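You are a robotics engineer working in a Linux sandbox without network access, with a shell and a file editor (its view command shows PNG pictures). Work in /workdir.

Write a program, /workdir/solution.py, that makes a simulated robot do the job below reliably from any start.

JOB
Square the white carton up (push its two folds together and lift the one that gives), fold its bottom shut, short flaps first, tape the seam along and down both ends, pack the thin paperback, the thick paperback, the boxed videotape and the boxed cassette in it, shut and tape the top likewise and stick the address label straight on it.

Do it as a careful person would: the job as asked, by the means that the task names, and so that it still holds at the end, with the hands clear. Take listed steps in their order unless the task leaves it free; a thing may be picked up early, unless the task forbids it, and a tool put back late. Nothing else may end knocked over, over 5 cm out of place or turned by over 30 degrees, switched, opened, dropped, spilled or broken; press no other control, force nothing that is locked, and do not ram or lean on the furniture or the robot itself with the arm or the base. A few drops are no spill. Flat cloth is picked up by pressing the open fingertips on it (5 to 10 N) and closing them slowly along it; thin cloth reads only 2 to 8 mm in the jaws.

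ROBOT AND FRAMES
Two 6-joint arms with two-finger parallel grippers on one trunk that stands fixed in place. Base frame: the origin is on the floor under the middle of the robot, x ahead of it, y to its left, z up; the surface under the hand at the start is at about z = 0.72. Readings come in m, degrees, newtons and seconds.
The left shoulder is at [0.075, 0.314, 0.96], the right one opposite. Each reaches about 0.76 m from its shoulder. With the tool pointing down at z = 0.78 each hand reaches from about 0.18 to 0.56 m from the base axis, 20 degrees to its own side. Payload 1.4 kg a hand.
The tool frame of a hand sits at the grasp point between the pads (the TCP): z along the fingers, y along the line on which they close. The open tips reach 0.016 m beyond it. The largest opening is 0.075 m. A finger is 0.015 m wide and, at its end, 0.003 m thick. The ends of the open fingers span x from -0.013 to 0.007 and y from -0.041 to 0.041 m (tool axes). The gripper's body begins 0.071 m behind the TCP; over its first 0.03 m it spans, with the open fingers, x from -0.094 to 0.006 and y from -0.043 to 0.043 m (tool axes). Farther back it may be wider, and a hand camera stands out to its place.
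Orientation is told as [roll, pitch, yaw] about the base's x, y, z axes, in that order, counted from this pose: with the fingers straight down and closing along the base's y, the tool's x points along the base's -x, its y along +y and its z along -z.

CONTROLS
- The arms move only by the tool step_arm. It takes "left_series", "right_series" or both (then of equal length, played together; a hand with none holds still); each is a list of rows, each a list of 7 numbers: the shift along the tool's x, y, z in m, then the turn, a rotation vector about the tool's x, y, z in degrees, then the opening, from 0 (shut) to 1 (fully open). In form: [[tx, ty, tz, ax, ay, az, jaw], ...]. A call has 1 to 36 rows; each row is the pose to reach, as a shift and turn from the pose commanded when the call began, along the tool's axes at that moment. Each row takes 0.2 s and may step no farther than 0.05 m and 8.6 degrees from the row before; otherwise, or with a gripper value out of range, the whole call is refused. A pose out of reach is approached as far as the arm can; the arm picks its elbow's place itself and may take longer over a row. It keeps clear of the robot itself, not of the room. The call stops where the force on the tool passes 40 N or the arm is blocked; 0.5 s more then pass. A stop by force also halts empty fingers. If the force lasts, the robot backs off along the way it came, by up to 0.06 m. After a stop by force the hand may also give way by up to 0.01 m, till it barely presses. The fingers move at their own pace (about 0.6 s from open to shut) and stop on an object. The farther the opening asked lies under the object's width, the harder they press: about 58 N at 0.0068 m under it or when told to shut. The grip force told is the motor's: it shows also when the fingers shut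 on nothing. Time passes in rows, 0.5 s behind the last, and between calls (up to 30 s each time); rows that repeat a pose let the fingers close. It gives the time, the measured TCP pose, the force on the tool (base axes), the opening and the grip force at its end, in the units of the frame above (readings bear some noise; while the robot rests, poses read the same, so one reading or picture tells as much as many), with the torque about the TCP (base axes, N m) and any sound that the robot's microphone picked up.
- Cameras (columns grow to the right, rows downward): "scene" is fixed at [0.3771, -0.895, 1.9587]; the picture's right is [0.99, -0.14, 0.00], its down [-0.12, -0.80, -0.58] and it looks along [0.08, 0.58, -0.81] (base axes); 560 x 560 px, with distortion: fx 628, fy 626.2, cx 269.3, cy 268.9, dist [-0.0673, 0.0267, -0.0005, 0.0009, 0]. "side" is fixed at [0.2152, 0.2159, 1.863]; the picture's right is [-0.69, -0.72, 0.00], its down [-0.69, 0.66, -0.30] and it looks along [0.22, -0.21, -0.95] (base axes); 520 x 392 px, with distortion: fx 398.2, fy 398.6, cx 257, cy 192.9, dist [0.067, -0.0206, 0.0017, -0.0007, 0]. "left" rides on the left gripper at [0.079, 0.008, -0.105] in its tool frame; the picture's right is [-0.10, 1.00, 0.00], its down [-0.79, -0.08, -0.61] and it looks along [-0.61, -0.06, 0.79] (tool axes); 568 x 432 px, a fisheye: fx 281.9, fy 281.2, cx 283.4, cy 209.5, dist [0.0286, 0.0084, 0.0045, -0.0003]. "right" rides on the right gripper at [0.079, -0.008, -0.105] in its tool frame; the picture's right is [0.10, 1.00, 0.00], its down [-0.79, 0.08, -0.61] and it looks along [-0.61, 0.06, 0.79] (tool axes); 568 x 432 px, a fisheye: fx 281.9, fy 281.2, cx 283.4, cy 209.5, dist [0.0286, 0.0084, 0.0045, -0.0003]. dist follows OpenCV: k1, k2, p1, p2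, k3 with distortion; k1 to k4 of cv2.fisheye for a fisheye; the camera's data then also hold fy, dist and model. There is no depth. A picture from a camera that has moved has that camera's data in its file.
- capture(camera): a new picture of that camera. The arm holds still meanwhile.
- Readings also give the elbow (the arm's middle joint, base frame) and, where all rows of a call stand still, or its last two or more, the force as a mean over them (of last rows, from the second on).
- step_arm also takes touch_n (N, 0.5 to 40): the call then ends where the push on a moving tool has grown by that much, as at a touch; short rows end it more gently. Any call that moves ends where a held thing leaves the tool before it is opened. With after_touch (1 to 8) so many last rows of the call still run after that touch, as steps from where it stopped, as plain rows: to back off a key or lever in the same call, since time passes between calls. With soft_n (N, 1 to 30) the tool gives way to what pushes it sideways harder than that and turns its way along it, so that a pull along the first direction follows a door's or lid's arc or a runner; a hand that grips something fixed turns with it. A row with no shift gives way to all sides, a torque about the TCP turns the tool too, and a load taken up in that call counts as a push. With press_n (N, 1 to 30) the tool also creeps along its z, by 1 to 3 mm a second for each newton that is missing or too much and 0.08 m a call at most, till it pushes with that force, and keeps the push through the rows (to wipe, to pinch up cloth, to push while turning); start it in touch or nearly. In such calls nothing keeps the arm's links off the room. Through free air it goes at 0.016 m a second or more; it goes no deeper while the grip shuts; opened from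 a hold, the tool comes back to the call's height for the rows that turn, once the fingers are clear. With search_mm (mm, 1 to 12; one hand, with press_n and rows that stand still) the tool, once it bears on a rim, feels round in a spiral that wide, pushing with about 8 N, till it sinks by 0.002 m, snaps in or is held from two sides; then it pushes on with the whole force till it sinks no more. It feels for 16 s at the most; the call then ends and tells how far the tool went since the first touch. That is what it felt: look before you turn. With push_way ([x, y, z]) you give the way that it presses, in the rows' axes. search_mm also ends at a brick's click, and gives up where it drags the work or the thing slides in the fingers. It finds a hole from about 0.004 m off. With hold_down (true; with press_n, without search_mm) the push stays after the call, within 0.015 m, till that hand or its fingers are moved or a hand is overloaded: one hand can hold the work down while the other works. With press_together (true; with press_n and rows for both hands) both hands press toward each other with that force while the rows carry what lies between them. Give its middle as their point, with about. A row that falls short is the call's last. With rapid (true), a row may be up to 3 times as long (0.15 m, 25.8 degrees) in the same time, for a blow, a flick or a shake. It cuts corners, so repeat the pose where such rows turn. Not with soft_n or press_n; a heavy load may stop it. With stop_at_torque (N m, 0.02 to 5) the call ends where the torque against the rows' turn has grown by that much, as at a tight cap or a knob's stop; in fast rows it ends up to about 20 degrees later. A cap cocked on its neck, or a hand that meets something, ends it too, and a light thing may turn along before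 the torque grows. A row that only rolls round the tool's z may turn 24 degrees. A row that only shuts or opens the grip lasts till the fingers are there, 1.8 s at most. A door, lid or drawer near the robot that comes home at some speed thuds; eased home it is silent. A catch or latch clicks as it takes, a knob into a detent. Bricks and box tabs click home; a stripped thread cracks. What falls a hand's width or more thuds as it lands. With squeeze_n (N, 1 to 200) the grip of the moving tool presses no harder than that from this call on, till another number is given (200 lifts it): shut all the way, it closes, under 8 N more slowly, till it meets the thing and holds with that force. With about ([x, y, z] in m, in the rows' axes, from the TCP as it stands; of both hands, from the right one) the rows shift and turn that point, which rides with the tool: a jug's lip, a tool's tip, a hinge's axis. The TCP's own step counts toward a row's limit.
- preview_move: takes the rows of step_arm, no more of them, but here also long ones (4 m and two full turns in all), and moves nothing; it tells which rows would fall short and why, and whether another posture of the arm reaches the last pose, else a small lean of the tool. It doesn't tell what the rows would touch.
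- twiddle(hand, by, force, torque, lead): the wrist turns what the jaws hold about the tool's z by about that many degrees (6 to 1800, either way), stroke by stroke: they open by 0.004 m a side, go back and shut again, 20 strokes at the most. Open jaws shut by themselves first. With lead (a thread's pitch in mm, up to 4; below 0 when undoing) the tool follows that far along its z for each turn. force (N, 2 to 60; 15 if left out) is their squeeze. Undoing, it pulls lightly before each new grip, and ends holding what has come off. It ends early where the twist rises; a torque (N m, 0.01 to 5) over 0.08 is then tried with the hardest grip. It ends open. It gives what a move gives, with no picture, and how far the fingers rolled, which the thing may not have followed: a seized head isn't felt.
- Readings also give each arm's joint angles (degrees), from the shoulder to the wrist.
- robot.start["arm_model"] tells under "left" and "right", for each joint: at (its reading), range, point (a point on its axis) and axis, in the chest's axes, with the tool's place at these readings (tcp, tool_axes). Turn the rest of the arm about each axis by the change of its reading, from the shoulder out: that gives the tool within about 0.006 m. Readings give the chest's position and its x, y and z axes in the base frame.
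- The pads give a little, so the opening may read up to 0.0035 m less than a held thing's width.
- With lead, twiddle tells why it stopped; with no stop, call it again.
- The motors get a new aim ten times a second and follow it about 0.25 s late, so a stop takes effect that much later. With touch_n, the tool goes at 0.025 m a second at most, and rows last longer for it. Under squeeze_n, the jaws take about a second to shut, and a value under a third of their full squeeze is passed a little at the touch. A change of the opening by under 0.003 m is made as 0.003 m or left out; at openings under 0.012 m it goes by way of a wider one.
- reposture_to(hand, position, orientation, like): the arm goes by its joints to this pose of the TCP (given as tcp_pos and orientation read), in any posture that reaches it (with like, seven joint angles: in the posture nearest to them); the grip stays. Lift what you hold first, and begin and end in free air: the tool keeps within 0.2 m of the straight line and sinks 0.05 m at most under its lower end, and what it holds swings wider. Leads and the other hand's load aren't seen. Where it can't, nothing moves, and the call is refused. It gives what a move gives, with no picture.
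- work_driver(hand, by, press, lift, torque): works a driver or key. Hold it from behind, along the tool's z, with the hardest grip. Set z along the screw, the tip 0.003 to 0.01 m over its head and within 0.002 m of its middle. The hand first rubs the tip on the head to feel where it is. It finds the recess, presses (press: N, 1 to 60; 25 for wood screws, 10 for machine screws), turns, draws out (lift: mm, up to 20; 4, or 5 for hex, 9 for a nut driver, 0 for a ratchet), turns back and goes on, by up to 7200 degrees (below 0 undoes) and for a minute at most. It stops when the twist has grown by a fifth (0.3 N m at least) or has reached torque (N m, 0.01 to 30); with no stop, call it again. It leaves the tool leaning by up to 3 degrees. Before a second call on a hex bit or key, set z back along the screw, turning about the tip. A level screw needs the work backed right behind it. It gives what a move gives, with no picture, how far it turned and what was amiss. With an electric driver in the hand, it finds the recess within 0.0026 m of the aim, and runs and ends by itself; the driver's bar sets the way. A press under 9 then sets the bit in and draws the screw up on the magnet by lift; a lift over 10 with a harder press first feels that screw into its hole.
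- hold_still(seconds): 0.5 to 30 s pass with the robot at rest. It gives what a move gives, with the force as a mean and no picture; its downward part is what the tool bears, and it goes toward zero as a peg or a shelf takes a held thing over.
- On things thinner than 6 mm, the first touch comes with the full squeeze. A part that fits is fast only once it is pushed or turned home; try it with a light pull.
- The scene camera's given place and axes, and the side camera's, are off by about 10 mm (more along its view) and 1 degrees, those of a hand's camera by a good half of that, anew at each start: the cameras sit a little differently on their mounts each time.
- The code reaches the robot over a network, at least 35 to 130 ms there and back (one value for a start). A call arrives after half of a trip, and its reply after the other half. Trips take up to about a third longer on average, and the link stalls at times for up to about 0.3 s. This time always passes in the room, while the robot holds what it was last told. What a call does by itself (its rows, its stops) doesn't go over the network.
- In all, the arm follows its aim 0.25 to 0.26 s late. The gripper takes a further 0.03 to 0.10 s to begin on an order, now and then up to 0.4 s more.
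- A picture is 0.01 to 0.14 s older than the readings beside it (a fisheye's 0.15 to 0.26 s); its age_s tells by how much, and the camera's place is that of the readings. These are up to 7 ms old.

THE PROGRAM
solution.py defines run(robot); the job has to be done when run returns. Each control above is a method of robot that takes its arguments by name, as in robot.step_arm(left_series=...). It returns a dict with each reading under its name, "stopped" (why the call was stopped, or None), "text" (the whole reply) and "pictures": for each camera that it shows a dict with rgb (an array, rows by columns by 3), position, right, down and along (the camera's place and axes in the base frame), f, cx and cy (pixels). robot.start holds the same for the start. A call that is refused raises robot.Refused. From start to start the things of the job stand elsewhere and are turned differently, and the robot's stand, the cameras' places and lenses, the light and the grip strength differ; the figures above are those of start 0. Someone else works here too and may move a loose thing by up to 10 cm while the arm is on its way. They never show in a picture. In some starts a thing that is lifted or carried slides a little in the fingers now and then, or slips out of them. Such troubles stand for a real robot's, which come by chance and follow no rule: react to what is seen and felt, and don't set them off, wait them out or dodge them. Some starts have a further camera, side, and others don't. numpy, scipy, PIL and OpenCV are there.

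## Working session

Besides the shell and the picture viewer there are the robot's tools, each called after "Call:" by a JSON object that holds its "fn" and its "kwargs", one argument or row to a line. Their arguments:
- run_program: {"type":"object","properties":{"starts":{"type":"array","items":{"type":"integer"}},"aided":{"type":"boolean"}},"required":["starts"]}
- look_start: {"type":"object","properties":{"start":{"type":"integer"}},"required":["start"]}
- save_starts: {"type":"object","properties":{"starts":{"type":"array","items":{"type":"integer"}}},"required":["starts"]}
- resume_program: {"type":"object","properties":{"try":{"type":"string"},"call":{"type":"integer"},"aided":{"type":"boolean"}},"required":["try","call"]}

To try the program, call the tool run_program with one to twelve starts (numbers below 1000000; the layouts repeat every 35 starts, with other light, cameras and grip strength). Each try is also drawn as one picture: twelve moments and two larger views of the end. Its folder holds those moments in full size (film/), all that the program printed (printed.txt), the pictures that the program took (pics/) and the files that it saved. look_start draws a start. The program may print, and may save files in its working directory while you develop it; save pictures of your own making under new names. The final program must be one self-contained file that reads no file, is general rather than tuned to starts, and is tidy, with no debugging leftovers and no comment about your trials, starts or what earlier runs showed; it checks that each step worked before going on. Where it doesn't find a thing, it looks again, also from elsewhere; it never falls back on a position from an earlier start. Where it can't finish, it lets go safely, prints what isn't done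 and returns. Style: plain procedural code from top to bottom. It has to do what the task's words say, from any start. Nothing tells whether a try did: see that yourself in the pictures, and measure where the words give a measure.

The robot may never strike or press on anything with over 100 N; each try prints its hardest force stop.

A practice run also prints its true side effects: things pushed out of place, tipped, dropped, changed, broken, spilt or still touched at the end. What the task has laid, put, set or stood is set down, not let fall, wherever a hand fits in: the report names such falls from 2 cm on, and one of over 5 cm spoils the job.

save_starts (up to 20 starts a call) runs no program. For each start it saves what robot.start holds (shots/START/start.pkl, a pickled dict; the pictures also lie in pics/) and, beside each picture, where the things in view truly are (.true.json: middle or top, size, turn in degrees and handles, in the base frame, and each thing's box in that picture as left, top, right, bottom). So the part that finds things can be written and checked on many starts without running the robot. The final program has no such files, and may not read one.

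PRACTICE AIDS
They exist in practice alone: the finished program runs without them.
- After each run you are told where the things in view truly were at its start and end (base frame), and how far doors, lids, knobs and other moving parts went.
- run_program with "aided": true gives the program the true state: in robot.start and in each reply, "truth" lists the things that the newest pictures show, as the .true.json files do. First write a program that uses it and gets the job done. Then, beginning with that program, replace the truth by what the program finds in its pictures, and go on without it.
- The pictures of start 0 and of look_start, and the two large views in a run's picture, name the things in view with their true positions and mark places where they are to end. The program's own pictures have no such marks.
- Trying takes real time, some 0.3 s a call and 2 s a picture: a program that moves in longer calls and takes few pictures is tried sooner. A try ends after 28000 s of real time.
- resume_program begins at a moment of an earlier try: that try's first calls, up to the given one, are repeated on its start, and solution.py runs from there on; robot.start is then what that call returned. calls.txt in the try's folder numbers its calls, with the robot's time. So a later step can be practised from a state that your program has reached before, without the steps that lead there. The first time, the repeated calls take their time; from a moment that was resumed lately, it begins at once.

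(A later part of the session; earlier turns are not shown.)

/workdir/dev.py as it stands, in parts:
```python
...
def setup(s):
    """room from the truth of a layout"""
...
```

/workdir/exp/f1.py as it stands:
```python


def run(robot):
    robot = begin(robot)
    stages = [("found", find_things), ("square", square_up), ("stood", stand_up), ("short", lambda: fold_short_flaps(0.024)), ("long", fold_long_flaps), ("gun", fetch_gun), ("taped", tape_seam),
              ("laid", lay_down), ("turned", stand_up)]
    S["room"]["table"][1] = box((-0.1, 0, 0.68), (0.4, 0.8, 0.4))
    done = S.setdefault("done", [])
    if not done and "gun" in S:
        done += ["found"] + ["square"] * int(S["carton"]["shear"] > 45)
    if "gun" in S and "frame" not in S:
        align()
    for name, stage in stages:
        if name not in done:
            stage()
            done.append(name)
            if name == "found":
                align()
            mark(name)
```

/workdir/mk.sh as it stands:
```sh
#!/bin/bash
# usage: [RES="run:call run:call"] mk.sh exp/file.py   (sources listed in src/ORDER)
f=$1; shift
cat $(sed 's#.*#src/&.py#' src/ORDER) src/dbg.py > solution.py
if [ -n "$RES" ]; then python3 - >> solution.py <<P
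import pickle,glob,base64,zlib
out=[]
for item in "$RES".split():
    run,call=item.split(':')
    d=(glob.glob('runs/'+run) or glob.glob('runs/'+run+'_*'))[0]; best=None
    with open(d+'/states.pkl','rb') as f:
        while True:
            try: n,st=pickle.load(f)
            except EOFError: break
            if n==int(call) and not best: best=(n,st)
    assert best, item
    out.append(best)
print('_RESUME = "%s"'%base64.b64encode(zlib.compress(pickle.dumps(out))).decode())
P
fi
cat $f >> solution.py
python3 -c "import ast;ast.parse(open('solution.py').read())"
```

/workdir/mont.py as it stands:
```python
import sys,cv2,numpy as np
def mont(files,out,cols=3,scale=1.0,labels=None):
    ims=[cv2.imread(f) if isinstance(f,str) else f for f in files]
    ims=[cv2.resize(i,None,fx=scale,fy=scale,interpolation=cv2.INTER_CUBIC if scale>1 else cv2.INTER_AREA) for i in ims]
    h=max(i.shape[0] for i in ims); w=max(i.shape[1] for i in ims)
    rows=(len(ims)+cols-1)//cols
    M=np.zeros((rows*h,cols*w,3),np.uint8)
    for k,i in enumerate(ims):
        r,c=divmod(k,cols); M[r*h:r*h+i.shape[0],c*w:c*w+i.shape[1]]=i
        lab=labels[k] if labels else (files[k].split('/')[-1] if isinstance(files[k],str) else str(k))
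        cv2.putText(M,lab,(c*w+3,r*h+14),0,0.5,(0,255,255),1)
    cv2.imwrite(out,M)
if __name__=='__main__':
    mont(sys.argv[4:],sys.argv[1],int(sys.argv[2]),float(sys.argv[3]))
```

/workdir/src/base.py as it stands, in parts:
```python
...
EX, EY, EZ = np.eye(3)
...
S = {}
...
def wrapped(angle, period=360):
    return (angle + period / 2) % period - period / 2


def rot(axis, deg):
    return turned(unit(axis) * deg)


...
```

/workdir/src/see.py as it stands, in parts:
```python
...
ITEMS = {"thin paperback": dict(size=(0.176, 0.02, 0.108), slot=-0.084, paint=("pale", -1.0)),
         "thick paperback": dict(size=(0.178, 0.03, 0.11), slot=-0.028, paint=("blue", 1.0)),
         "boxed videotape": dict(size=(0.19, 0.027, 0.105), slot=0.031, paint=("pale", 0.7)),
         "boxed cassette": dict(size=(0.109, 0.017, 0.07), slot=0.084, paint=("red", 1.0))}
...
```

```bash
cd /workdir && cat src/gun.py src/tape.py src/dbg.py
```

```text
# ---------------------------------------------------------------- handling the tape gun

ROLLER = vec(0.234, -0.033, 0.002)
GUN_BALLS = np.vstack([line((-0.05, 0, 0), (0.05, 0, 0), 6, 0.014), line((0.16, -0.02, 0), (0.228, -0.022, 0), 4, 0.025)]
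                      + [[0.129 + 0.025 * cosd(a), 0.027 + 0.025 * sind(a), 0, 0.029] for a in range(0, 360, 45)])


def gun_grip(x, slope, side):
    """A hand's pose in the gun's frame; side is -1 where the hand's camera is over the tape roll."""
    return vec(x, 0, -0.004), axes((cosd(slope), 0, -sind(slope)), y=side * EY)


PLAIN_GRIP, TAPING_GRIP = gun_grip(0.018, 90, 1), gun_grip(0.04, 88, -1)


def over_gun(spot, grip, lift=0.0, jaw=0.0):
    R = rot(EZ, spot[1])
    return spot[0] + R @ grip[0] + (HANDLE - TABLE + lift) * EZ, R @ grip[1], jaw


def gun_balls(spot, lift=0.0):
    return np.c_[GUN_BALLS[:, :3] @ rot(EZ, spot[1]).T + spot[0] + (HANDLE - TABLE + lift) * EZ, GUN_BALLS[:, 3]]


def parking():
    """A place on the board where the gun lies turned so far that the hand can also take it the other way round."""
    board, things = S["board"], obstacles("table", "gun", "board")

    def spot(x):
        return beside(board, x[0], x[1]), board[1] + x[2]

    def merit(x):
        rests = vec((0.1, 0.02), (0.15, 0.02)) @ rot(EZ, x[2])[:2, :2].T + x[:2]
        ways = [over_gun(spot(x), grip, lift, 0.6) for grip in (PLAIN_GRIP, TAPING_GRIP) for lift in (0, 0.06)]
        return min(gap(gun_balls(spot(x)), things), ease("right", ways, "table", "gun", "board"), (vec(0.165, 0.13) - np.abs(rests)).min(),
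                   0.02 if x[2] > 0 else 0.015)
    starts = [(x, y, yaw) for x, y in ((-0.19, -0.03), (-0.19, 0.0), (-0.17, 0.02)) for yaw in (35, 50, 65, 80)]
    starts += [(x, y, yaw) for x, y in ((0, 0.1), (0.04, 0.1), (-0.04, 0.12)) for yaw in (-50, -65, -80)]
    x, room = search(merit, starts, (0.015, 0.015, 6), 200)
    log("   parking", x, room)
    return spot(x)


def take_gun(grip):
    """Grips the gun's handle, and notes how the gun lies in the hand."""
    for _ in range(4):
        spot = S["gun"]
        travel("right", over_gun(spot, grip, 0.1, 1.0), rest=1)
        put("gun", spot_of("gun", pictures("right"), spot[0], 0.12, spot[1], 40, ["right"]))
        if np.linalg.norm(S["gun"][0] - spot[0]) > 0.02 or abs(wrapped(S["gun"][1] - spot[1])) > 8:
            continue
        spot = S["gun"]
        go(right=[over_gun(spot, grip, 0.05, 0.6), over_gun(spot, grip, 0.002, 0.6)], step=0.02, rest=1)
        settle(right=over_gun(spot, grip, 0, 0.6))
        go(right=(None, None, 0), rest=2, squeeze_n=200)
        hand, R = S["right"], rot(EZ, spot[1])
        if 0.016 < hand["width"] < 0.028:
            x, _, z = (hand["p"] - spot[0] - (HANDLE - TABLE) * EZ) @ R
            S["grip"] = vec(x, 0, z), axes((hand["R"][:, 2] @ R) * vec(1, 0, 1), y=grip[1][:, 1])
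            hand["load"] = [np.c_[(GUN_BALLS[:, :3] - S["grip"][0]) @ S["grip"][1], GUN_BALLS[:, 3]]]
            hand["weight"] = 4.5, (vec(0.11, 0.01, 0) - S["grip"][0]) @ S["grip"][1]
            del S["room"]["gun"]
            tg("taken")
            return
        go(right=[(None, None, 0.6)] * 2 + [over_gun(spot, grip, 0.1, 0.6)])
    raise Trouble("the tape gun is not gripped")


def lay_gun(spot):
    go(right=[over_gun(spot, S["grip"], 0.01), over_gun(spot, S["grip"], -0.002)], step=0.012, rest=1)
    S["right"].update(load=[], weight=None)
    go(right=[over_gun(spot, S["grip"], 0, jaw) for jaw in (0, 0, 0.4, 0.6, 0.6)] + [over_gun(spot, S["grip"], 0.1, 0.6)])
    put("gun", spot)


def shift_gun(to):
    """Carries the gun from where it lies to another place on the board."""
    take_gun(PLAIN_GRIP)
    at, yaw = S["gun"]
    spots = [(at + t * (to[0] - at), yaw + t * wrapped(to[1] - yaw)) for t in np.linspace(0, 1, 7)]
    lift = max((0.025, 0.09), key=lambda z: min(ease("right", [over_gun(spot, S["grip"], z) for spot in spots[1:-1]], "table", "board"), 0.008))
    go(right=[over_gun(spot, S["grip"], lift) for spot in spots], step=0.02)
    snap(); tg("carried %g" % lift)
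    lay_gun(to)
    snap(); tg("laid")


def fetch_gun():
    if "parking" not in S:
        S["parking"] = parking()
        shift_gun(S["parking"])
    take_gun(TAPING_GRIP)
    snap("right")
    go(right=over_gun(S["gun"], S["grip"], 0.1), step=0.02, rest=1)
    snap("right"); snap(); tg("lifted")


# ---------------------------------------------------------------- taping

ON_WALL, ON_TOP = LONG / 2 + CARD + 0.012, CARD + 0.012


def gun_way(d, z, slant):
    """The way point that puts the roller's middle at a point by the rim; the handle leans by slant along the seam."""
    seam, _, up = S["carton"]["R"].T
    x, y = -up * cosd(slant) - seam * sind(slant), -seam * cosd(slant) + up * sind(slant)
    R = np.column_stack([x, y, np.cross(x, y)])
    return rim_at(d, 0, z) + R @ (S["grip"][0] - ROLLER), R @ S["grip"][1], 0.0


def roller_now():
    hand, c = S["right"], S["carton"]
    return (hand["p"] + hand["R"] @ S["grip"][1].T @ (ROLLER - S["grip"][0]) - rim_at()) @ c["R"]


def roll(*steps, left=None, step=0.008):
    """Leads the roller through steps (d, z, slant, push along the seam, push upward), and tells what was heard.
    What the roller then lacks, other than toward the card that it presses on, is added to later steps."""
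    R, ways = S["carton"]["R"], []
    for d, z, slant, along, up in steps:
        ways.append(leaning("right", moved(gun_way(d, z, slant), R @ S["trim"]), R @ vec(along, 0, up), rim_at(d, 0, z)))
    reply = go(right=ways, left=left, step=step, turn=6, rest=1)
    if reply["stopped"]:
        raise Trouble("the tape gun was stopped: " + reply["stopped"])
    lack = (vec(d, 0, z) - roller_now()) * (along == 0, 1, up == 0)
    S["trim"] = np.clip(S["trim"] + np.clip(0.7 * lack, -0.008, 0.008), -0.02, 0.02)
    report(steps[-1])
    return reply["text"].partition("heard:")[2]


def side_hold(x, force, above=0.0):
    """The left hand bearing on the far long flap, clear of the gun's track."""
    R = axes(S["carton"]["R"] @ rot(EZ, x[1]) @ vec(sind(x[2]), 0, -cosd(x[2])), x=-EZ) @ rot(EZ, x[3])
    return leaning("left", finger(rim_at(x[0], -0.062, CARD + above), R, 0), force)


def best_side_hold():
    track = ((0.02, ON_TOP, 5), (0.11, ON_TOP, 25), (0.14, 0.02, 45), (0.14, 0, 62), (ON_WALL, -0.055, 62), (ON_WALL, -0.055, 30))
    gun = np.vstack([arm_balls("right", *gun_way(*point))[::2] for point in track])

    def merit(x):
        ways = [side_hold(x, 0 * EZ), side_hold(x, -14 * EZ)]
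        room = min(between(arm_balls("left", *way)[::2], gun) for way in ways)
        return min(room, ease("left", ways, "carton"), 0.04) - np.abs(x - (0.04, 145, 60, -60)) @ (0.1, 2e-5, 1e-4, 2e-5)
    x, room = search(merit, [(0.06, 145, 60, -60)], (0.02, 12, 6, 15), 60)
    log("   side hold", x, room)
    return x


def tape_seam():
    """Lays one strip up the far end, along the seam and down the near end."""
    seam, S["trim"] = S["carton"]["R"][:, 0], np.zeros(3)
    hold = lambda push: on_both(90, -18 * EZ - push * seam)
    travel("right", gun_way(-0.175, -0.045, -64))
    roll((-0.145, -0.055, -64, 0, 0))
    roll((-ON_WALL, -0.055, -64, 0, 0), (-ON_WALL, -0.055, -64, 4, 0), left=[hold(0), hold(3)])
    roll((-ON_WALL, -0.025, -64, 4, 0))
    roll((-ON_WALL, 0.003, -62, 3.5, 0))
    roll((-0.135, 0.008, -60, 0, 0), (-0.13, 0.03, -40, 0, 0), (-0.108, 0.03, 0, 0, 0), left=hold(0), step=0.015)
    roll((-0.108, ON_TOP, 0, 0, 0), (-0.108, ON_TOP, 0, 0, -4))
    for d in (-0.07, -0.03, 0.015):
        roll((d, ON_TOP, 3, 0, -4))
    x = best_side_hold()
    go(left=[on_both(90, 0 * EZ, 0.01, 0.085), on_both(90, 0 * EZ, 0.035, 0.13)])
    travel("left", side_hold(x, 0 * EZ, 0.035))
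    go(left=[side_hold(x, 0 * EZ, 0.004), side_hold(x, -14 * EZ)], step=0.012, rest=1)
    watch(); check("hold", ["left"]); mark("hold")
    for d, slant in ((0.06, 12), (0.11, 20)):
        roll((d, ON_TOP, slant, 0, -4))
    roll((0.112, 0.028, 24, 0, 0), (0.138, 0.022, 48, 0, 0), (0.14, -0.014, 64, 0, 0), step=0.015)
    roll((ON_WALL, -0.014, 64, 0, 0), (ON_WALL, -0.014, 64, -4, 0), left=[side_hold(x, -14 * EZ), side_hold(x, -14 * EZ + 2.5 * seam)])
    for z in (-0.035, -0.055):
        roll((ON_WALL, z, 64, -4, 0))
    snap("left")
    roll((ON_WALL, -0.055, 48, -3, 0), (ON_WALL, -0.055, 28, -3, 0))
    roll((0.15, -0.05, 30, 0, 0), (0.145, 0.04, 20, 0, 0), (-0.04, 0.08, 0, 0, 0), left=side_hold(x, -14 * EZ), step=0.02)
    go(left=[side_hold(x, 0 * EZ, 0.01), side_hold(x, 0 * EZ, 0.06)])
    snap("left")
    aside("left")
    travel("right", over_gun(S["parking"], S["grip"], 0.07))
    lay_gun(S["parking"])
    aside("right")
    watch(*HANDS); check("off")


# ---------------------------------------------------------------- debugging
import pickle as _pickle, base64 as _b64, zlib as _zlib
np.set_printoptions(precision=4, suppress=True, linewidth=200)
_shots = [0]
_RESUME = None


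def log(*a):
    a = [round(float(x), 4) if isinstance(x, (float, np.floating)) else x for x in a]
    with open("log.txt", "a") as f:
        print(*a, file=f)


def show(tag, hands=HANDS):
    r = S["last"]
    out = f"[{tag}] t={r.get('time')} {(r.get('stopped') or '')[:70]}"
    for h in hands:
        m = S[h]
        out += f"\n   {h[0]} p={m['p']} err={np.round((m['p'] - m['aim'][0]) * 1000)} rerr={np.round(rotvec(m['R'] @ m['aim'][1].T))} F={m['force']} w={m['width']} q={np.round(m['q'])}"
    log(out)


def snap(*names):
    return [look(n) for n in names or S["fixed"] if n in S]


def truth():
    return S["truth"]


def tt(tag=""):
    out = f"   T {tag} t={S['last'].get('time')}:"
    parts = []
    for n, t in truth().items():
        if not t.get("fresh"):
            continue
        if n == "white carton":
            out += f" C{t['centre']} yaw {t['yaw']} tilt {t['tilt']};"
        elif "now" in t:
            w = n.split()
            parts.append(f"{w[3][0]}{w[2][0]}={t['now']:g}")
    log(out, " ".join(sorted(parts)))


class _Proxy:
    def __init__(self, robot, n):
        self._r, self.n, self.start, self.Refused = robot, n, robot.start, robot.Refused

    def __getattr__(self, name):
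        f = getattr(self._r, name)

        def call(**kw):
            _save()
            r = f(**kw)
            self.n += 1
            _seen(r)
            if r.get("stopped") and "as much as was asked" not in r["stopped"]:
                log("   !! call", self.n, name, r["stopped"][:150])
            if "sound" in r.get("text", "") or "heard" in r.get("text", ""):
                log("   ~~ call", self.n, [l for l in r["text"].split("\n") if "sound" in l or "heard" in l])
            return r
        return call


def _seen(r):
    for t in S.setdefault("truth", {}).values():
        t["fresh"] = False
    for t in r.get("truth") or []:
        S["truth"][t["name"]] = dict(t, fresh=True)


_saved = set()
def _save(force=False):
    if S["robot"].n in _saved and not force:
        return
    _saved.add(S["robot"].n)
    st = {k: v for k, v in S.items() if k not in ("robot", "cams")}
    st["last"] = {k: v for k, v in st["last"].items() if k != "pictures"}
    with open("states.pkl", "ab") as f:
        _pickle.dump((S["robot"].n, st), f)


_play = play
def play(tracks, **options):
    _save()
    return _play(tracks, **options)


def mark(name):
    _save(True)
    log("#### mark", name, "call", S["robot"].n, "t", S["last"].get("time"))


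_begin = begin
def begin(robot):
    if _RESUME:
        states = _pickle.loads(_zlib.decompress(_b64.b64decode(_RESUME)))
        key = lambda r: np.r_[r["left_joint angles"], r["right_joint angles"], r["time"]]
        n, st = min(states, key=lambda s: np.abs(key(s[1]["last"]) - key(robot.start)).sum())
        S.update(st)
        S["robot"] = _Proxy(robot, n)
        note(robot.start if "left_joint angles" in robot.start else S["last"])
    else:
        _begin(_Proxy(robot, 0))
    _seen(robot.start)
    return S["robot"]


_look = look
def look(h):
    cam = _look(h)
    ok, jpg = cv2.imencode(".png", cam["rgb"])
    _pickle.dump(dict(cam=dict(cam, rgb=jpg), truth=S.get("truth"), n=S["robot"].n, state={k: v for k, v in S.items() if k not in ('robot', 'last', 'truth')}), open(f"look_{S['robot'].n:04d}_{h}.pkl", "wb"))
    return cam


def align():
    """the rigid 2-D map from the true frame to mine"""
    T = truth()
    if "address label" not in T:
        return
    a = [T["address label"]["centre"], T["blue tape gun"]["handles"][0], (vec(*T["thin paperback"]["centre"]) + T["boxed cassette"]["centre"]) / 2]
    a, b = np.array(a)[:, :2], np.array([S["label"][0], S["gun"][0], S["rack"][0]])[:, :2]
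    R = square((b - b.mean(0)).T @ (a - a.mean(0)))
    S["frame"] = (R, b.mean(0) - R @ a.mean(0))


def mine(p):
    R, t = S.get("frame", (np.eye(2), 0))
    return np.r_[R @ np.array(p[:2]) + t, p[2]]


def check(tag, hands=()):
    """the standing carton's estimate against the truth"""
    c, T = S["carton"], truth()
    out = f"   [{tag}] t={S['last'].get('time')} n={S['robot'].n} at {np.round(c['at'] * 1000)} az {heading(c['R'][:, 0]):.1f} sh {c['shear']:.0f} fl {np.round(c['flaps'][0])} seen {c.get('seen', 0):.2f}"
    t = T.get("white carton")
    if t and t["fresh"]:
        R, _ = S.get("frame", (np.eye(2), 0))
        w = mine(t["centre"]); k = 1 if (w - c["at"]) @ c["R"][:, 1] > 0 else 3
        mid, _, o = wall(c, k)
        out += f" | err {np.round(1000 * (mid + o * CARD / 2 - w) @ c['R'])} {wrapped(heading(c['R'][:, 0]) - t['yaw'] - heading(R[:, 0]), 180):.1f} tilt {t['tilt']}"
    end = "top" if S.get("packed") else "bottom"
    out += " | " + " ".join(f"{n.split()[2][0]}{t['now']:.0f}" for n, t in sorted(T.items()) if t["fresh"] and (end + " flap" in n or "left wall" in n))
    log(out)
    for h in hands:
        top = c["at"] + HIGH / 2 * c["R"][:, 2]
        log("       ", h[0], "tip", np.round(1000 * (finger_now(h) - top) @ c["R"]), "err", np.round(1000 * (S[h]["p"] - S[h]["aim"][0]) @ c["R"]),
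            "rerr", np.round(rotvec(S[h]["R"] @ S[h]["aim"][1].T) @ c["R"]), "F", np.round(S[h]["force"] @ c["R"]), "w", S[h]["width"])


def true_grip():
    """the hand's pose in the gun's frame, from the truth"""
    g, r = truth()["blue tape gun"], S["right"]
    h = mine(g["handles"][0]); u = unit(mine(g["centre"]) - h)
    y = r["R"][:, 1] * np.sign(S["grip"][1][1, 1]); y = unit(y - u * (y @ u))
    Rg = np.column_stack([u, y, np.cross(u, y)]) @ rot(EZ, -math.degrees(math.atan2(0.018, 0.0925)))
    return Rg.T @ (r["p"] - h), Rg.T @ r["R"]


def tg(tag):
    g = truth().get("blue tape gun")
    if not g or not g["fresh"]:
        return log("   G", tag, "unseen", "w", S["right"]["width"])
    G, mineG = true_grip(), S["grip"]
    log("   G", tag, "n", S["robot"].n, "handle", np.round(1000 * mine(g["handles"][0])), g["yaw"], g["tilt"], "w", S["right"]["width"], "grip", np.round(1000 * mineG[0]), "true", np.round(1000 * G[0]),
        "rot", np.round(rotvec(G[1] @ mineG[1].T), 1), "err", np.round(1000 * (S["right"]["p"] - S["right"]["aim"][0])), "q", np.round(S["right"]["q"]))


def report(step):
    snap("side" if "side" in S else "scene"); g = S["grip"]; a = roller_now(); R = S["carton"]["R"]
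    if "blue tape gun" in truth():
        S["grip"] = true_grip()
    b = roller_now(); X = (S["right"]["R"] @ S["grip"][1].T)[:, 0]; S["grip"] = g
    t = truth().get("white carton"); err = ""
    if t and t["fresh"]:
        c = S["carton"]; w = mine(t["centre"]); mid, _, o = wall(c, 1 if (w - c["at"]) @ R[:, 1] > 0 else 3)
        err = np.round(1000 * (w - mid - o * CARD / 2) @ R), t["yaw"]
    log("   R", S["robot"].n, np.round(vec(*step) * (1000, 1000, 1, 1, 1)), "is", np.round(1000 * a), np.round(1000 * b), "beta", round(heading((-X[2], -X @ R[:, 0]))), "trim", np.round(S["trim"] * 1000), "carton", *err)
```

```bash
cd /workdir && RES="068_start9:240" ./mk.sh exp/f1.py && python3 dry.py; cat dev.py; cat lg.sh; cat dry.py
```

```text
   lay_down:1510 r room 13 gun -3
dry 0: calls 13 pictures 8 sim 431s cpu 3s done ['found', 'square', 'stood', 'short', 'long', 'gun', 'taped', 'laid', 'turned']
import pickle,glob,sys,json,time
for _n in open('/workdir/src/ORDER').read().split(): exec(compile(open(f'/workdir/src/{_n}.py').read(),f'/workdir/src/{_n}.py','exec'))
np.set_printoptions(precision=4, suppress=True, linewidth=200)
sys.path.insert(0,'/workdir')
from mont import mont
def start(s): return pickle.load(open(f'/workdir/shots/{s}/start.pkl','rb'))
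def rundir(run=None):
    if not run: return sorted(glob.glob('/workdir/runs/*'))[-1]
    return (glob.glob('/workdir/runs/'+run) or glob.glob('/workdir/runs/'+run+'_*'))[0]
def looks(run=None,lo=0,hi=99999):
    out=[]
    for f in sorted(glob.glob(rundir(run)+'/look_*.pkl')):
        if lo<=int(f.split('_')[-2])<=hi:
            d=pickle.load(open(f,'rb')); c=d['cam']; c.update(rgb=cv2.imdecode(c['rgb'],1),truth=d['truth'],n=d['n'],state=d['state']); out.append(c)
    return out
def states(run=None):
    out={}
    with open(rundir(run)+'/states.pkl','rb') as f:
        while True:
            try: n,t=pickle.load(f); out.setdefault(n,t)
            except EOFError: return out
def bgr(i): return np.ascontiguousarray(i[...,::-1])
def true_things(s):
    out={}
    for f in sorted(glob.glob(f'/workdir/shots/{s}/pics/*.true.json')):
        for t in json.load(open(f))['things']: out[t['name']]=t
    return out
def sheet(ims,cols,name='a',scale=1):
    ims=list(ims); ims+=[0*ims[0]]*(-len(ims)%cols)
    im=np.vstack([np.hstack(ims[k:k+cols]) for k in range(0,len(ims),cols)])
    cv2.imwrite(f'/workdir/v/{name}.png',cv2.resize(im,None,fx=scale,fy=scale,interpolation=cv2.INTER_AREA if scale<1 else cv2.INTER_CUBIC))
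load_arms(start(9))
def surveys(*runs):
    DS=pickle.load(open('/workdir/old/survey060.pkl','rb')) if not runs else {}
    for d in sorted(sum([glob.glob(f'/workdir/runs/{r}_*/survey.pkl') for r in runs or ['*']],[])):
        run=d.split('/')[-2]; s=int(run.split('start')[1])
        if s in DS: continue
        C=looks(run)[:18]
        for c,(a,R) in zip(C,pickle.load(open(d,'rb'))): c['at'],c['R']=a,R
        DS[s]=C
    for C in DS.values():
        for c in C: c.setdefault('name',c.get('hand'))
    return DS
LAYOUTS=pickle.load(open('/workdir/old/layouts.pkl','rb'))
def draw(cam,c,kind=None):
    im=bgr(cam['rgb']).copy() if kind is None else cv2.cvtColor(np.uint8(card_paint(cam)*255),cv2.COLOR_GRAY2BGR)
    im[cam['hidden']>0]//=2
    w,n=outline(cam,c); px=project(cam,rims(c).reshape(-1,3))
    for p in px[w]: cv2.circle(im,(int(p[0]*16),int(p[1]*16)),16,(0,0,255),-1,shift=4)
    return im

def setup(s):
    """room from the truth of a layout"""
    S.clear(); load_arms(start(s)); T=LAYOUTS[s]
    S["room"]={"table": [box((0.6, 0, TABLE - 0.05), (0.75, 2, 0.1)), box((-0.1, 0, 0.68), (0.4, 0.8, 0.4))]}
    flat=lambda p: vec(p[0],p[1],TABLE)
    l=T['address label']; lab=(flat(l['centre']),(l['yaw']+180)%180-90); put('label',lab)
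    put('board',(beside(lab,0.065,0.068),lab[1])); put('gun',(beside(S['board'],-0.094,0.053),lab[1]+2))
    a,b=vec(*T['thin paperback']['centre']),vec(*T['boxed cassette']['centre']); rack=(flat((a+b)/2),math.degrees(math.atan2(*(b-a)[1::-1]))-90); put('rack',rack)
    for n,i in ITEMS.items(): put(n,(beside(rack,0,i['slot']),rack[1]))
    if 'white carton' in T:
        c=T['white carton']; put_carton(lying(vec(*c['centre'])+rot(EZ,c['yaw'])@vec(0.075,0,0),c['yaw'],2))
    else:
        w=T.get('white carton left wall') or T['white carton back wall']; ax=w['axis']; yaw=math.degrees(math.atan2(ax[1],ax[0]))+90
        put_carton(lying(vec(*w['centre'])+rot(EZ,yaw)@vec(0.11 if 'left' in w['name'] else -0.075,0,0),yaw,2))
    S['edge']=0.29
    for h in HANDS: S[h]['mount']=(vec(0.079,0,-0.105),np.eye(3))
def plan_view(extra=(),size=380):
    im=np.full((size*3//5,size,3),255,np.uint8); k=size/1.3
    pt=lambda p:(int((0.65-p[1])*k),int((0.9-p[0])*k))
    for col,boxes in [((150,150,150),obstacles('table','carton')),((0,160,0),S['room'].get('carton',[]))]+list(extra):
        for c,h,R in boxes:
            P=c+(np.array(list(np.ndindex(2,2,2)))*2-1)*h@R.T
            cv2.polylines(im,[cv2.convexHull(np.array([pt(p) for p in P]))],True,col,1)
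    return im
#!/bin/bash
# usage: lg.sh [run-glob] ; env W width, X flaps to drop, G grep -v pattern
for d in $(ls -d runs/${1:-$(ls runs | tail -1 | cut -d_ -f1)}*); do echo "== $d"
cat $d/log.txt | grep -Ev "${G:-^$}" | sed -E "s/ ${X:-t}[bflr]=[-0-9.]+//g; s/ w[br]=[-0-9.]+//g; s/ tilt 90//; s/\. +/ /g; s/\.\]/]/g; s/  +/ /g; s/\b0\.([0-9])/.\1/g" | cut -c1-${W:-150}; done
"""dry run of solution.py from its embedded resume state(s) with a perfect robot and no pictures"""
import sys, os, pickle, base64, zlib, numpy as np, traceback, time
os.makedirs('/tmp/dry', exist_ok=True); src = open('/workdir/solution.py').read(); os.chdir('/tmp/dry')
def dry(k):
    G = {}; exec(compile(src, '/workdir/solution.py', 'exec'), G); S = G['S']
    sts = pickle.loads(zlib.decompress(base64.b64decode(G['_RESUME'])))
    if k >= len(sts): return False
    n, st = sts[k]; warn = {}
    def where():
        return '<'.join(f"{f.name}:{f.lineno}" for f in traceback.extract_stack()[::-1] if f.filename.endswith('solution.py') and f.name not in ('play', 'go', 'call', 'run', '<lambda>', 'travel', '<listcomp>', '<dictcomp>'))[:70]
    class R:
        Refused = RuntimeError
        start = st['last']; t = st['last']['time']; calls = 0; pics = 0
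        def reply(s):
            r = dict(stopped=None, text='heard: rip snap', time=round(s.t, 1)); s.calls += 1
            for h in G['HANDS']:
                q = np.zeros(7); q[G['JOINTS']] = S[h]['sent']
                r.update({h + '_joint angles': q, h + '_width': max(S[h]['jaw'] * 0.075, 0.022 if 'take_gun' in where() else 0.003), h + '_wrist_force': np.zeros(3)})
            return r
        def step_arm(s, left_series=None, right_series=None, **o):
            for h, rows in (('left', left_series), ('right', right_series)):
                if rows:
                    a = np.array([[0] * 7] + rows); d = np.diff(a, axis=0)
                    assert np.isfinite(a).all() and len(rows) <= 36 and np.linalg.norm(d[:, :3], axis=1).max() <= 0.05 and 0 <= a[:, 6].min() and a[:, 6].max() <= 1, rows
                    if max(np.linalg.norm(G['rotvec'](G['turned'](p[3:6]).T @ G['turned'](q[3:6]))) for p, q in zip(a, a[1:])) > 8.6: warn[where()] = 'TURN'
            s.t += 0.5 + 0.2 * len(left_series or right_series); return s.reply()
        def hold_still(s, seconds): s.t += seconds; return s.reply()
    wr = G['within_reach']
    play = G['play']
    def played(tracks, **o):
        for h, tr in tracks.items():
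            room = min(G['solve'](h, p, Rr)[1] for p, Rr, j in tr)
            g = {name: min(G['gap'](G['arm_balls'](h, p, Rr, j), b) for p, Rr, j in tr[::2]) for name, b in S['room'].items() if name not in ('carton', 'table') and b}
            near = min(g, key=g.get)
            if room < 4.5 or g[near] < 0.004: warn[where() + ' ' + h[0]] = f"room {room:.0f} {near} {g[near]*1000:.0f}"
        ends = {h: tracks[h][-1] if h in tracks else S[h]['aim'] + (S[h]['jaw'],) for h in G['HANDS']}
        b = G['between'](*[G['arm_balls'](h, *w) for h, w in ends.items()])
        if b < 0.012: warn[where() + ' arms'] = f"{b*1000:.0f}"
        return play(tracks, **o)
    r = R()
    def look(name): r.pics += 1; return dict(name=name)
    G.update(play=played, look=look, has_moved=lambda *a, **k: False, fit_carton=lambda cams, c, **k: dict(c, seen=0.9),
             spot_of=lambda name, cams, centre, reach, yaw=0, *a, **k: (G['vec'](centre[0], centre[1], 0.72), yaw), log=lambda *a: print(*a) if os.environ.get("V") and "~~" not in a[0] else None, check=lambda *a, **k: None, tt=lambda *a: None, tg=lambda *a: None, report=lambda *a: None, true_grip=lambda: S["grip"])
    if os.path.exists('/workdir/dry_extra.py'): exec(open('/workdir/dry_extra.py').read(), G)
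    t = time.time()
    try: G['run'](r)
    except Exception: print(''.join(traceback.format_exc().splitlines(True)[-7:]))
    for w, v in warn.items(): print('  ', w, v)
    print(f"dry {k}: calls {r.calls} pictures {r.pics} sim {r.t:.0f}s cpu {time.time() - t:.0f}s done {S.get('done')}")
    return True
k = 0
while dry(k): k += 1
```

```bash
cd /workdir && sed -n 1510p solution.py; V=1 python3 dry.py
```

```text
    go(**both((c, 0.004), (c,), (c, 0, 7)), step=0.007, rest=1)
   tipping [ 0.449  0.003 89.953 33.602 75.406  0.539 43.08  69.99  -0.066] 0.01829133232852773
#### mark laid call 247 t 414.0
   stand [ 0.0205 34.4684 28.1466] 0.022886277496086436 [ 0.455  -0.025   0.7865] 132.0 0.03439858124292614
   width 0.003
#### mark turned call 253 t 430.6
   lay_down:1510 r room 13 gun -3
dry 0: calls 13 pictures 8 sim 431s cpu 3s done ['found', 'square', 'stood', 'short', 'long', 'gun', 'taped', 'laid', 'turned']
```

Call:
{"fn": "resume_program", "kwargs": {
  "try": "068_start9",
  "call": 240,
  "aided": true
}}

```text
start 9: the program ran to its end; ended at 435 s after 21 calls; force stops 0; side effects: none; picture: runs/074_start9/film.png
truly, at the start (base frame, m): white carton middle [0.495, 0.045, 0.722], turned -90.0 degrees; thin paperback middle [0.639, 0.417, 0.782], turned -132.0 degrees; white carton inside top [0.437, 0.045, 0.798], turned -90.0 degrees; thick paperback middle [0.601, 0.375, 0.783], turned -132.0 degrees; boxed videotape middle [0.561, 0.331, 0.78], turned -132.0 degrees; boxed cassette middle [0.525, 0.292, 0.763], turned -132.0 degrees; address label middle [0.445, -0.448, 0.803], turned -90.0 degrees; white carton back bottom flap middle [0.393, -0.105, 0.731], turned to 0.0 degrees (shut 90.0, open 0.0); white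 carton front bottom flap middle [0.393, 0.045, 0.722], turned to 0.0 degrees (shut 90.0, open 0.0); white carton left bottom flap middle [0.397, 0.08, 0.728], turned to 0.0 degrees (shut 90.0, open 0.0); white carton back wall middle [0.494, -0.105, 0.731], turned to 178.0 degrees (shut 90.0, open 0.0); white carton left wall middle [0.495, 0.08, 0.728], turned to 2.0 degrees (shut 90.0, open 0.0); white carton back top flap middle [0.596, -0.105, 0.731], turned to 0.0 degrees (shut 90.0, open 0.0); white carton front top flap middle [0.596, 0.045, 0.722], turned to 0.0 degrees (shut 90.0, open 0.0); white carton left top flap middle [0.592, 0.08, 0.728], turned to 0.0 degrees (shut 90.0, open 0.0); blue tape gun middle [0.508, -0.306, 0.757], turned 2.0 degrees
truly, at the end (base frame, m): white carton middle [0.512, 0.014, 0.785], turned -52.0 degrees; thin paperback middle [0.639, 0.417, 0.782], turned -132.0 degrees; white carton inside top [0.452, -0.033, 0.728], turned -52.0 degrees; thick paperback middle [0.601, 0.375, 0.783], turned -132.0 degrees; boxed videotape middle [0.561, 0.331, 0.78], turned -132.0 degrees; boxed cassette middle [0.525, 0.292, 0.763], turned -132.0 degrees; address label middle [0.445, -0.448, 0.803], turned -90.0 degrees; white carton back top flap middle [0.391, -0.08, 0.886], turned to 0.0 degrees (shut 90.0, open 0.0); white carton left top flap middle [0.383, 0.056, 0.882], turned to -0.3 degrees (shut 90.0, open 0.0); white carton back wall middle [0.391, -0.08, 0.785], turned to 90.2 degrees (shut 90.0, open 0.0); white carton left wall middle [0.383, 0.055, 0.785], turned to 89.8 degrees (shut 90.0, open 0.0); white carton right top flap middle [0.52, -0.122, 0.882], turned to -0.0 degrees (shut 90.0, open 0.0); blue tape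 gun middle [0.36, -0.312, 0.757], turned 48.0 degrees; white carton front top flap middle [0.512, 0.014, 0.886], turned to 1.1 degrees (shut 90.0, open 0.0); white carton right wall middle [0.52, -0.122, 0.785], turned to 89.8 degrees (shut 90.0, open 0.0); white carton left bottom flap middle [0.407, 0.025, 0.726], turned to 89.9 degrees (shut 90.0, open 0.0)
truly, parts that move: white carton back bottom flap turns from 90 (shut) to 0 (open) degrees: 0 at the start, 0 to 90.3 on the way, 90.2 at the end; white carton front bottom flap turns from 90 (shut) to 0 (open) degrees: 0 at the start, 0 to 90.2 on the way, 90.2 at the end; white carton left bottom flap turns from 90 (shut) to 0 (open) degrees: 0 at the start, 0 to 90 on the way, 89.9 at the end; white carton back wall turns from 90 (shut) to 0 (open) degrees: 178 at the start, 90.2 to 178 on the way, 90.2 at the end; white carton left wall turns from 90 (shut) to 0 (open) degrees: 2 at the start, 2 to 89.8 on the way, 89.8 at the end; white carton back top flap turns from 90 (shut) to 0 (open) degrees: 0 at the start, -1.1 to 0 on the way, 0 at the end; white carton front top flap turns from 90 (shut) to 0 (open) degrees: 0 at the start, -3.5 to 3.5 on the way, 1.1 at the end; white carton left top flap turns from 90 (shut) to 0 (open) degrees: 0 at the start, -0.3 to 0 on the way, -0.3 at the end
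```

```bash
cd /workdir && ./lg.sh; ls runs/074_start9 | head -50
```

```text
== runs/074_start9
 tipping [ .449 .003 89.953 33.602 75.406 .539 43.08 69.99 -.066] .0183
 [squeezed] t=400.5 n=243 at [442 -44 857] az 136.2 sh 90 fl [90 93 90 92] seen .84 | err [ 0 0 -3] -1.5 | b90 f90 l90 l90 r90
 l tip [115 -1 -70] err [ 13 -11 -4] rerr [-5 -5 1] F [ 9 -2 1] w .0
 r tip [-113 0 -74] err [-15 -2 -8] rerr [-2 5 -0] F [-4 2 -1] w .0
 [lying] t=416.9 n=251 at [447 5 799] az -91.0 sh 90 fl [-0 3 1 -0] seen .78 | err [-0 1 1] .2 tilt 180 | b90 f90 l90
#### mark laid call 251 t 416.9
 stand [ .0285 30.3631 28.1809] .0229 [ .455 -.025 .7865] 132.0 .0348
 !! call 254 step_arm stopped in row 3 (left hand): the held thing left the tool; the commanded pose is now the measured one
 width .0083
 [stood] t=434.9 n=261 at [454 -27 786] az 127.9 sh 89 fl [1 5 4 0] seen .74 | err [-3 -1 1] -.9 | l90 l90
#### mark turned call 261 t 434.9
calls.txt
film
film.png
log.txt
look_0248_scene.pkl
look_0249_side.pkl
look_0250_left.pkl
look_0251_right.pkl
look_0258_scene.pkl
look_0259_side.pkl
look_0260_left.pkl
look_0261_right.pkl
pics
printed.txt
solution.py
states.pkl
```

View /workdir/runs/074_start9/film.png

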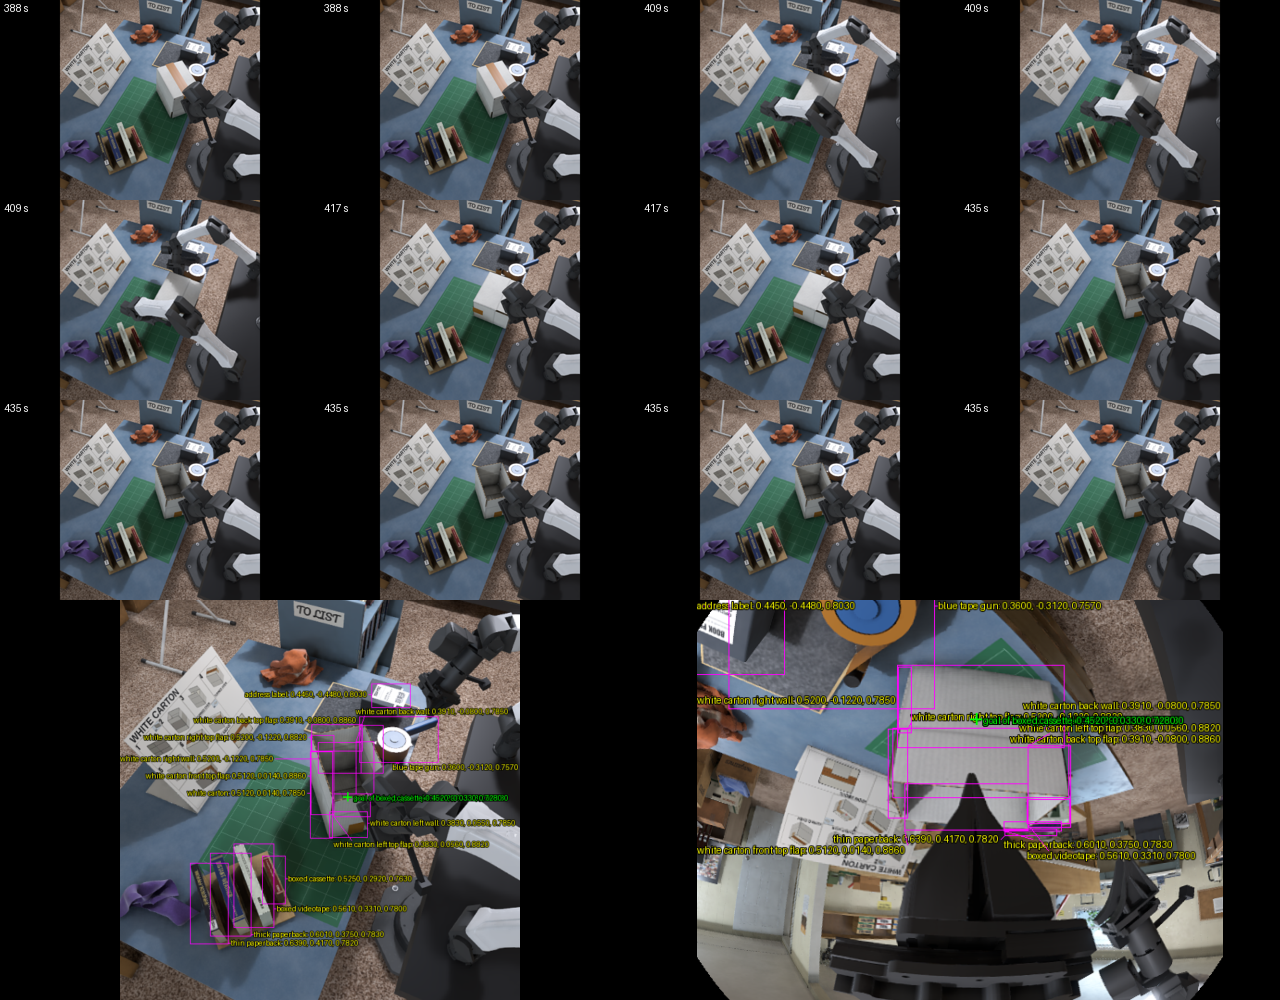

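```bash
cd /workdir && cat > /tmp/a.py <<'E'
exec(open('/workdir/dev.py').read())
setup(9); print(S['left']['range'].T, S['left']['shoulder'])
for s in range(35):
    setup(s); sh=S['left']['shoulder']; out=f"{s:2d}"
    for n in ITEMS:
        p,yaw=S[n]; v=(p-sh)[:2]; e=rot(EZ,yaw)[:2,0]
        out+=f" | r{np.linalg.norm(v):.2f} al {abs(v@e):.2f} pl {abs(v[0]*e[1]-v[1]*e[0]):.2f}"
    print(out, S['rack'][0][:2].round(2), round(wrapped(S['rack'][1])))
E
python3 /tmp/a.py
```

```text
[[-148.  -88.    2.  -88.    2. -118.]
 [ 173.  118.  175.   88.  178.  118.]] [0.06   0.2999 0.9191]
 0 | r0.38 al 0.37 pl 0.10 | r0.40 al 0.37 pl 0.16 | r0.43 al 0.37 pl 0.22 | r0.46 al 0.37 pl 0.27 [0.47 0.33] -149
 1 | r0.46 al 0.42 pl 0.19 | r0.44 al 0.42 pl 0.13 | r0.43 al 0.42 pl 0.07 | r0.42 al 0.42 pl 0.02 [0.48 0.41] 28
 2 | r0.34 al 0.30 pl 0.16 | r0.32 al 0.30 pl 0.10 | r0.30 al 0.30 pl 0.04 | r0.30 al 0.30 pl 0.01 [0.36 0.39] -177
 3 | r0.37 al 0.19 pl 0.31 | r0.42 al 0.19 pl 0.37 | r0.47 al 0.19 pl 0.43 | r0.52 al 0.19 pl 0.48 [0.5  0.27] -120
 4 | r0.43 al 0.28 pl 0.33 | r0.48 al 0.28 pl 0.39 | r0.53 al 0.28 pl 0.45 | r0.57 al 0.28 pl 0.50 [0.55 0.4 ] -112
 5 | r0.45 al 0.20 pl 0.40 | r0.40 al 0.20 pl 0.35 | r0.35 al 0.20 pl 0.29 | r0.31 al 0.20 pl 0.24 [0.43 0.38] 133
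 6 | r0.43 al 0.41 pl 0.12 | r0.41 al 0.41 pl 0.06 | r0.41 al 0.41 pl 0.00 | r0.41 al 0.41 pl 0.05 [0.41 0.51] 36
 7 | r0.59 al 0.46 pl 0.38 | r0.56 al 0.46 pl 0.32 | r0.53 al 0.46 pl 0.26 | r0.50 al 0.46 pl 0.21 [0.6  0.39] 157
 8 | r0.46 al 0.31 pl 0.34 | r0.42 al 0.31 pl 0.28 | r0.38 al 0.31 pl 0.22 | r0.35 al 0.31 pl 0.17 [0.45 0.4 ] 53
 9 | r0.59 al 0.35 pl 0.48 | r0.55 al 0.35 pl 0.42 | r0.50 al 0.35 pl 0.36 | r0.47 al 0.35 pl 0.31 [0.58 0.35] 138
10 | r0.37 al 0.35 pl 0.14 | r0.36 al 0.35 pl 0.08 | r0.35 al 0.35 pl 0.02 | r0.35 al 0.35 pl 0.03 [0.41 0.33] 13
11 | r0.39 al 0.38 pl 0.04 | r0.38 al 0.38 pl 0.02 | r0.39 al 0.38 pl 0.08 | r0.40 al 0.38 pl 0.13 [0.44 0.35] -166
12 | r0.53 al 0.50 pl 0.16 | r0.51 al 0.50 pl 0.10 | r0.51 al 0.50 pl 0.05 | r0.50 al 0.50 pl 0.01 [0.57 0.34] 176
13 | r0.30 al 0.21 pl 0.22 | r0.34 al 0.21 pl 0.27 | r0.39 al 0.21 pl 0.33 | r0.44 al 0.21 pl 0.38 [0.4  0.44] -103
14 | r0.56 al 0.01 pl 0.56 | r0.51 al 0.01 pl 0.51 | r0.45 al 0.01 pl 0.45 | r0.40 al 0.01 pl 0.40 [0.54 0.33] 92
15 | r0.42 al 0.09 pl 0.41 | r0.36 al 0.09 pl 0.35 | r0.31 al 0.09 pl 0.29 | r0.26 al 0.09 pl 0.24 [0.38 0.4 ] 91
16 | r0.33 al 0.16 pl 0.29 | r0.38 al 0.16 pl 0.35 | r0.44 al 0.16 pl 0.41 | r0.49 al 0.16 pl 0.46 [0.46 0.35] -107
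17 | r0.44 al 0.36 pl 0.24 | r0.41 al 0.36 pl 0.19 | r0.38 al 0.36 pl 0.13 | r0.37 al 0.36 pl 0.08 [0.44 0.43] 43
18 | r0.61 al 0.10 pl 0.60 | r0.55 al 0.10 pl 0.54 | r0.50 al 0.10 pl 0.49 | r0.44 al 0.10 pl 0.43 [0.58 0.26] 97
19 | r0.30 al 0.02 pl 0.30 | r0.36 al 0.02 pl 0.36 | r0.42 al 0.02 pl 0.42 | r0.47 al 0.02 pl 0.47 [0.45 0.29] -89
20 | r0.49 al 0.30 pl 0.39 | r0.45 al 0.30 pl 0.33 | r0.41 al 0.30 pl 0.27 | r0.37 al 0.30 pl 0.22 [0.49 0.33] 139
21 | r0.31 al 0.02 pl 0.31 | r0.37 al 0.02 pl 0.37 | r0.43 al 0.02 pl 0.43 | r0.48 al 0.02 pl 0.48 [0.43 0.44] -72
22 | r0.47 al 0.45 pl 0.14 | r0.46 al 0.45 pl 0.08 | r0.45 al 0.45 pl 0.02 | r0.45 al 0.45 pl 0.03 [0.52 0.31] 8
23 | r0.54 al 0.42 pl 0.33 | r0.50 al 0.42 pl 0.27 | r0.47 al 0.42 pl 0.21 | r0.45 al 0.42 pl 0.16 [0.55 0.27] 26
24 | r0.56 al 0.55 pl 0.14 | r0.55 al 0.55 pl 0.08 | r0.55 al 0.55 pl 0.02 | r0.55 al 0.55 pl 0.03 [0.58 0.47] 23
25 | r0.36 al 0.33 pl 0.14 | r0.38 al 0.33 pl 0.20 | r0.42 al 0.33 pl 0.26 | r0.45 al 0.33 pl 0.31 [0.46 0.27] -150
26 | r0.27 al 0.12 pl 0.25 | r0.32 al 0.12 pl 0.30 | r0.38 al 0.12 pl 0.36 | r0.43 al 0.12 pl 0.41 [0.41 0.33] -105
27 | r0.36 al 0.36 pl 0.01 | r0.36 al 0.36 pl 0.04 | r0.37 al 0.36 pl 0.10 | r0.39 al 0.36 pl 0.15 [0.42 0.36] -2
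28 | r0.55 al 0.33 pl 0.44 | r0.50 al 0.33 pl 0.38 | r0.46 al 0.33 pl 0.32 | r0.43 al 0.33 pl 0.27 [0.53 0.43] 149
29 | r0.26 al 0.03 pl 0.26 | r0.32 al 0.03 pl 0.32 | r0.38 al 0.03 pl 0.37 | r0.43 al 0.03 pl 0.43 [0.39 0.4 ] -79
30 | r0.44 al 0.38 pl 0.22 | r0.42 al 0.38 pl 0.16 | r0.40 al 0.38 pl 0.11 | r0.39 al 0.38 pl 0.05 [0.47 0.31] 20
31 | r0.36 al 0.08 pl 0.35 | r0.41 al 0.08 pl 0.40 | r0.47 al 0.08 pl 0.46 | r0.52 al 0.08 pl 0.52 [0.5  0.35] -73
32 | r0.36 al 0.36 pl 0.03 | r0.37 al 0.36 pl 0.09 | r0.38 al 0.36 pl 0.14 | r0.41 al 0.36 pl 0.20 [0.43 0.35] -154
33 | r0.56 al 0.30 pl 0.47 | r0.51 al 0.30 pl 0.42 | r0.47 al 0.30 pl 0.36 | r0.43 al 0.30 pl 0.30 [0.55 0.35] 58
34 | r0.43 al 0.06 pl 0.42 | r0.37 al 0.06 pl 0.37 | r0.32 al 0.06 pl 0.31 | r0.26 al 0.06 pl 0.26 [0.41 0.3 ] 101
```

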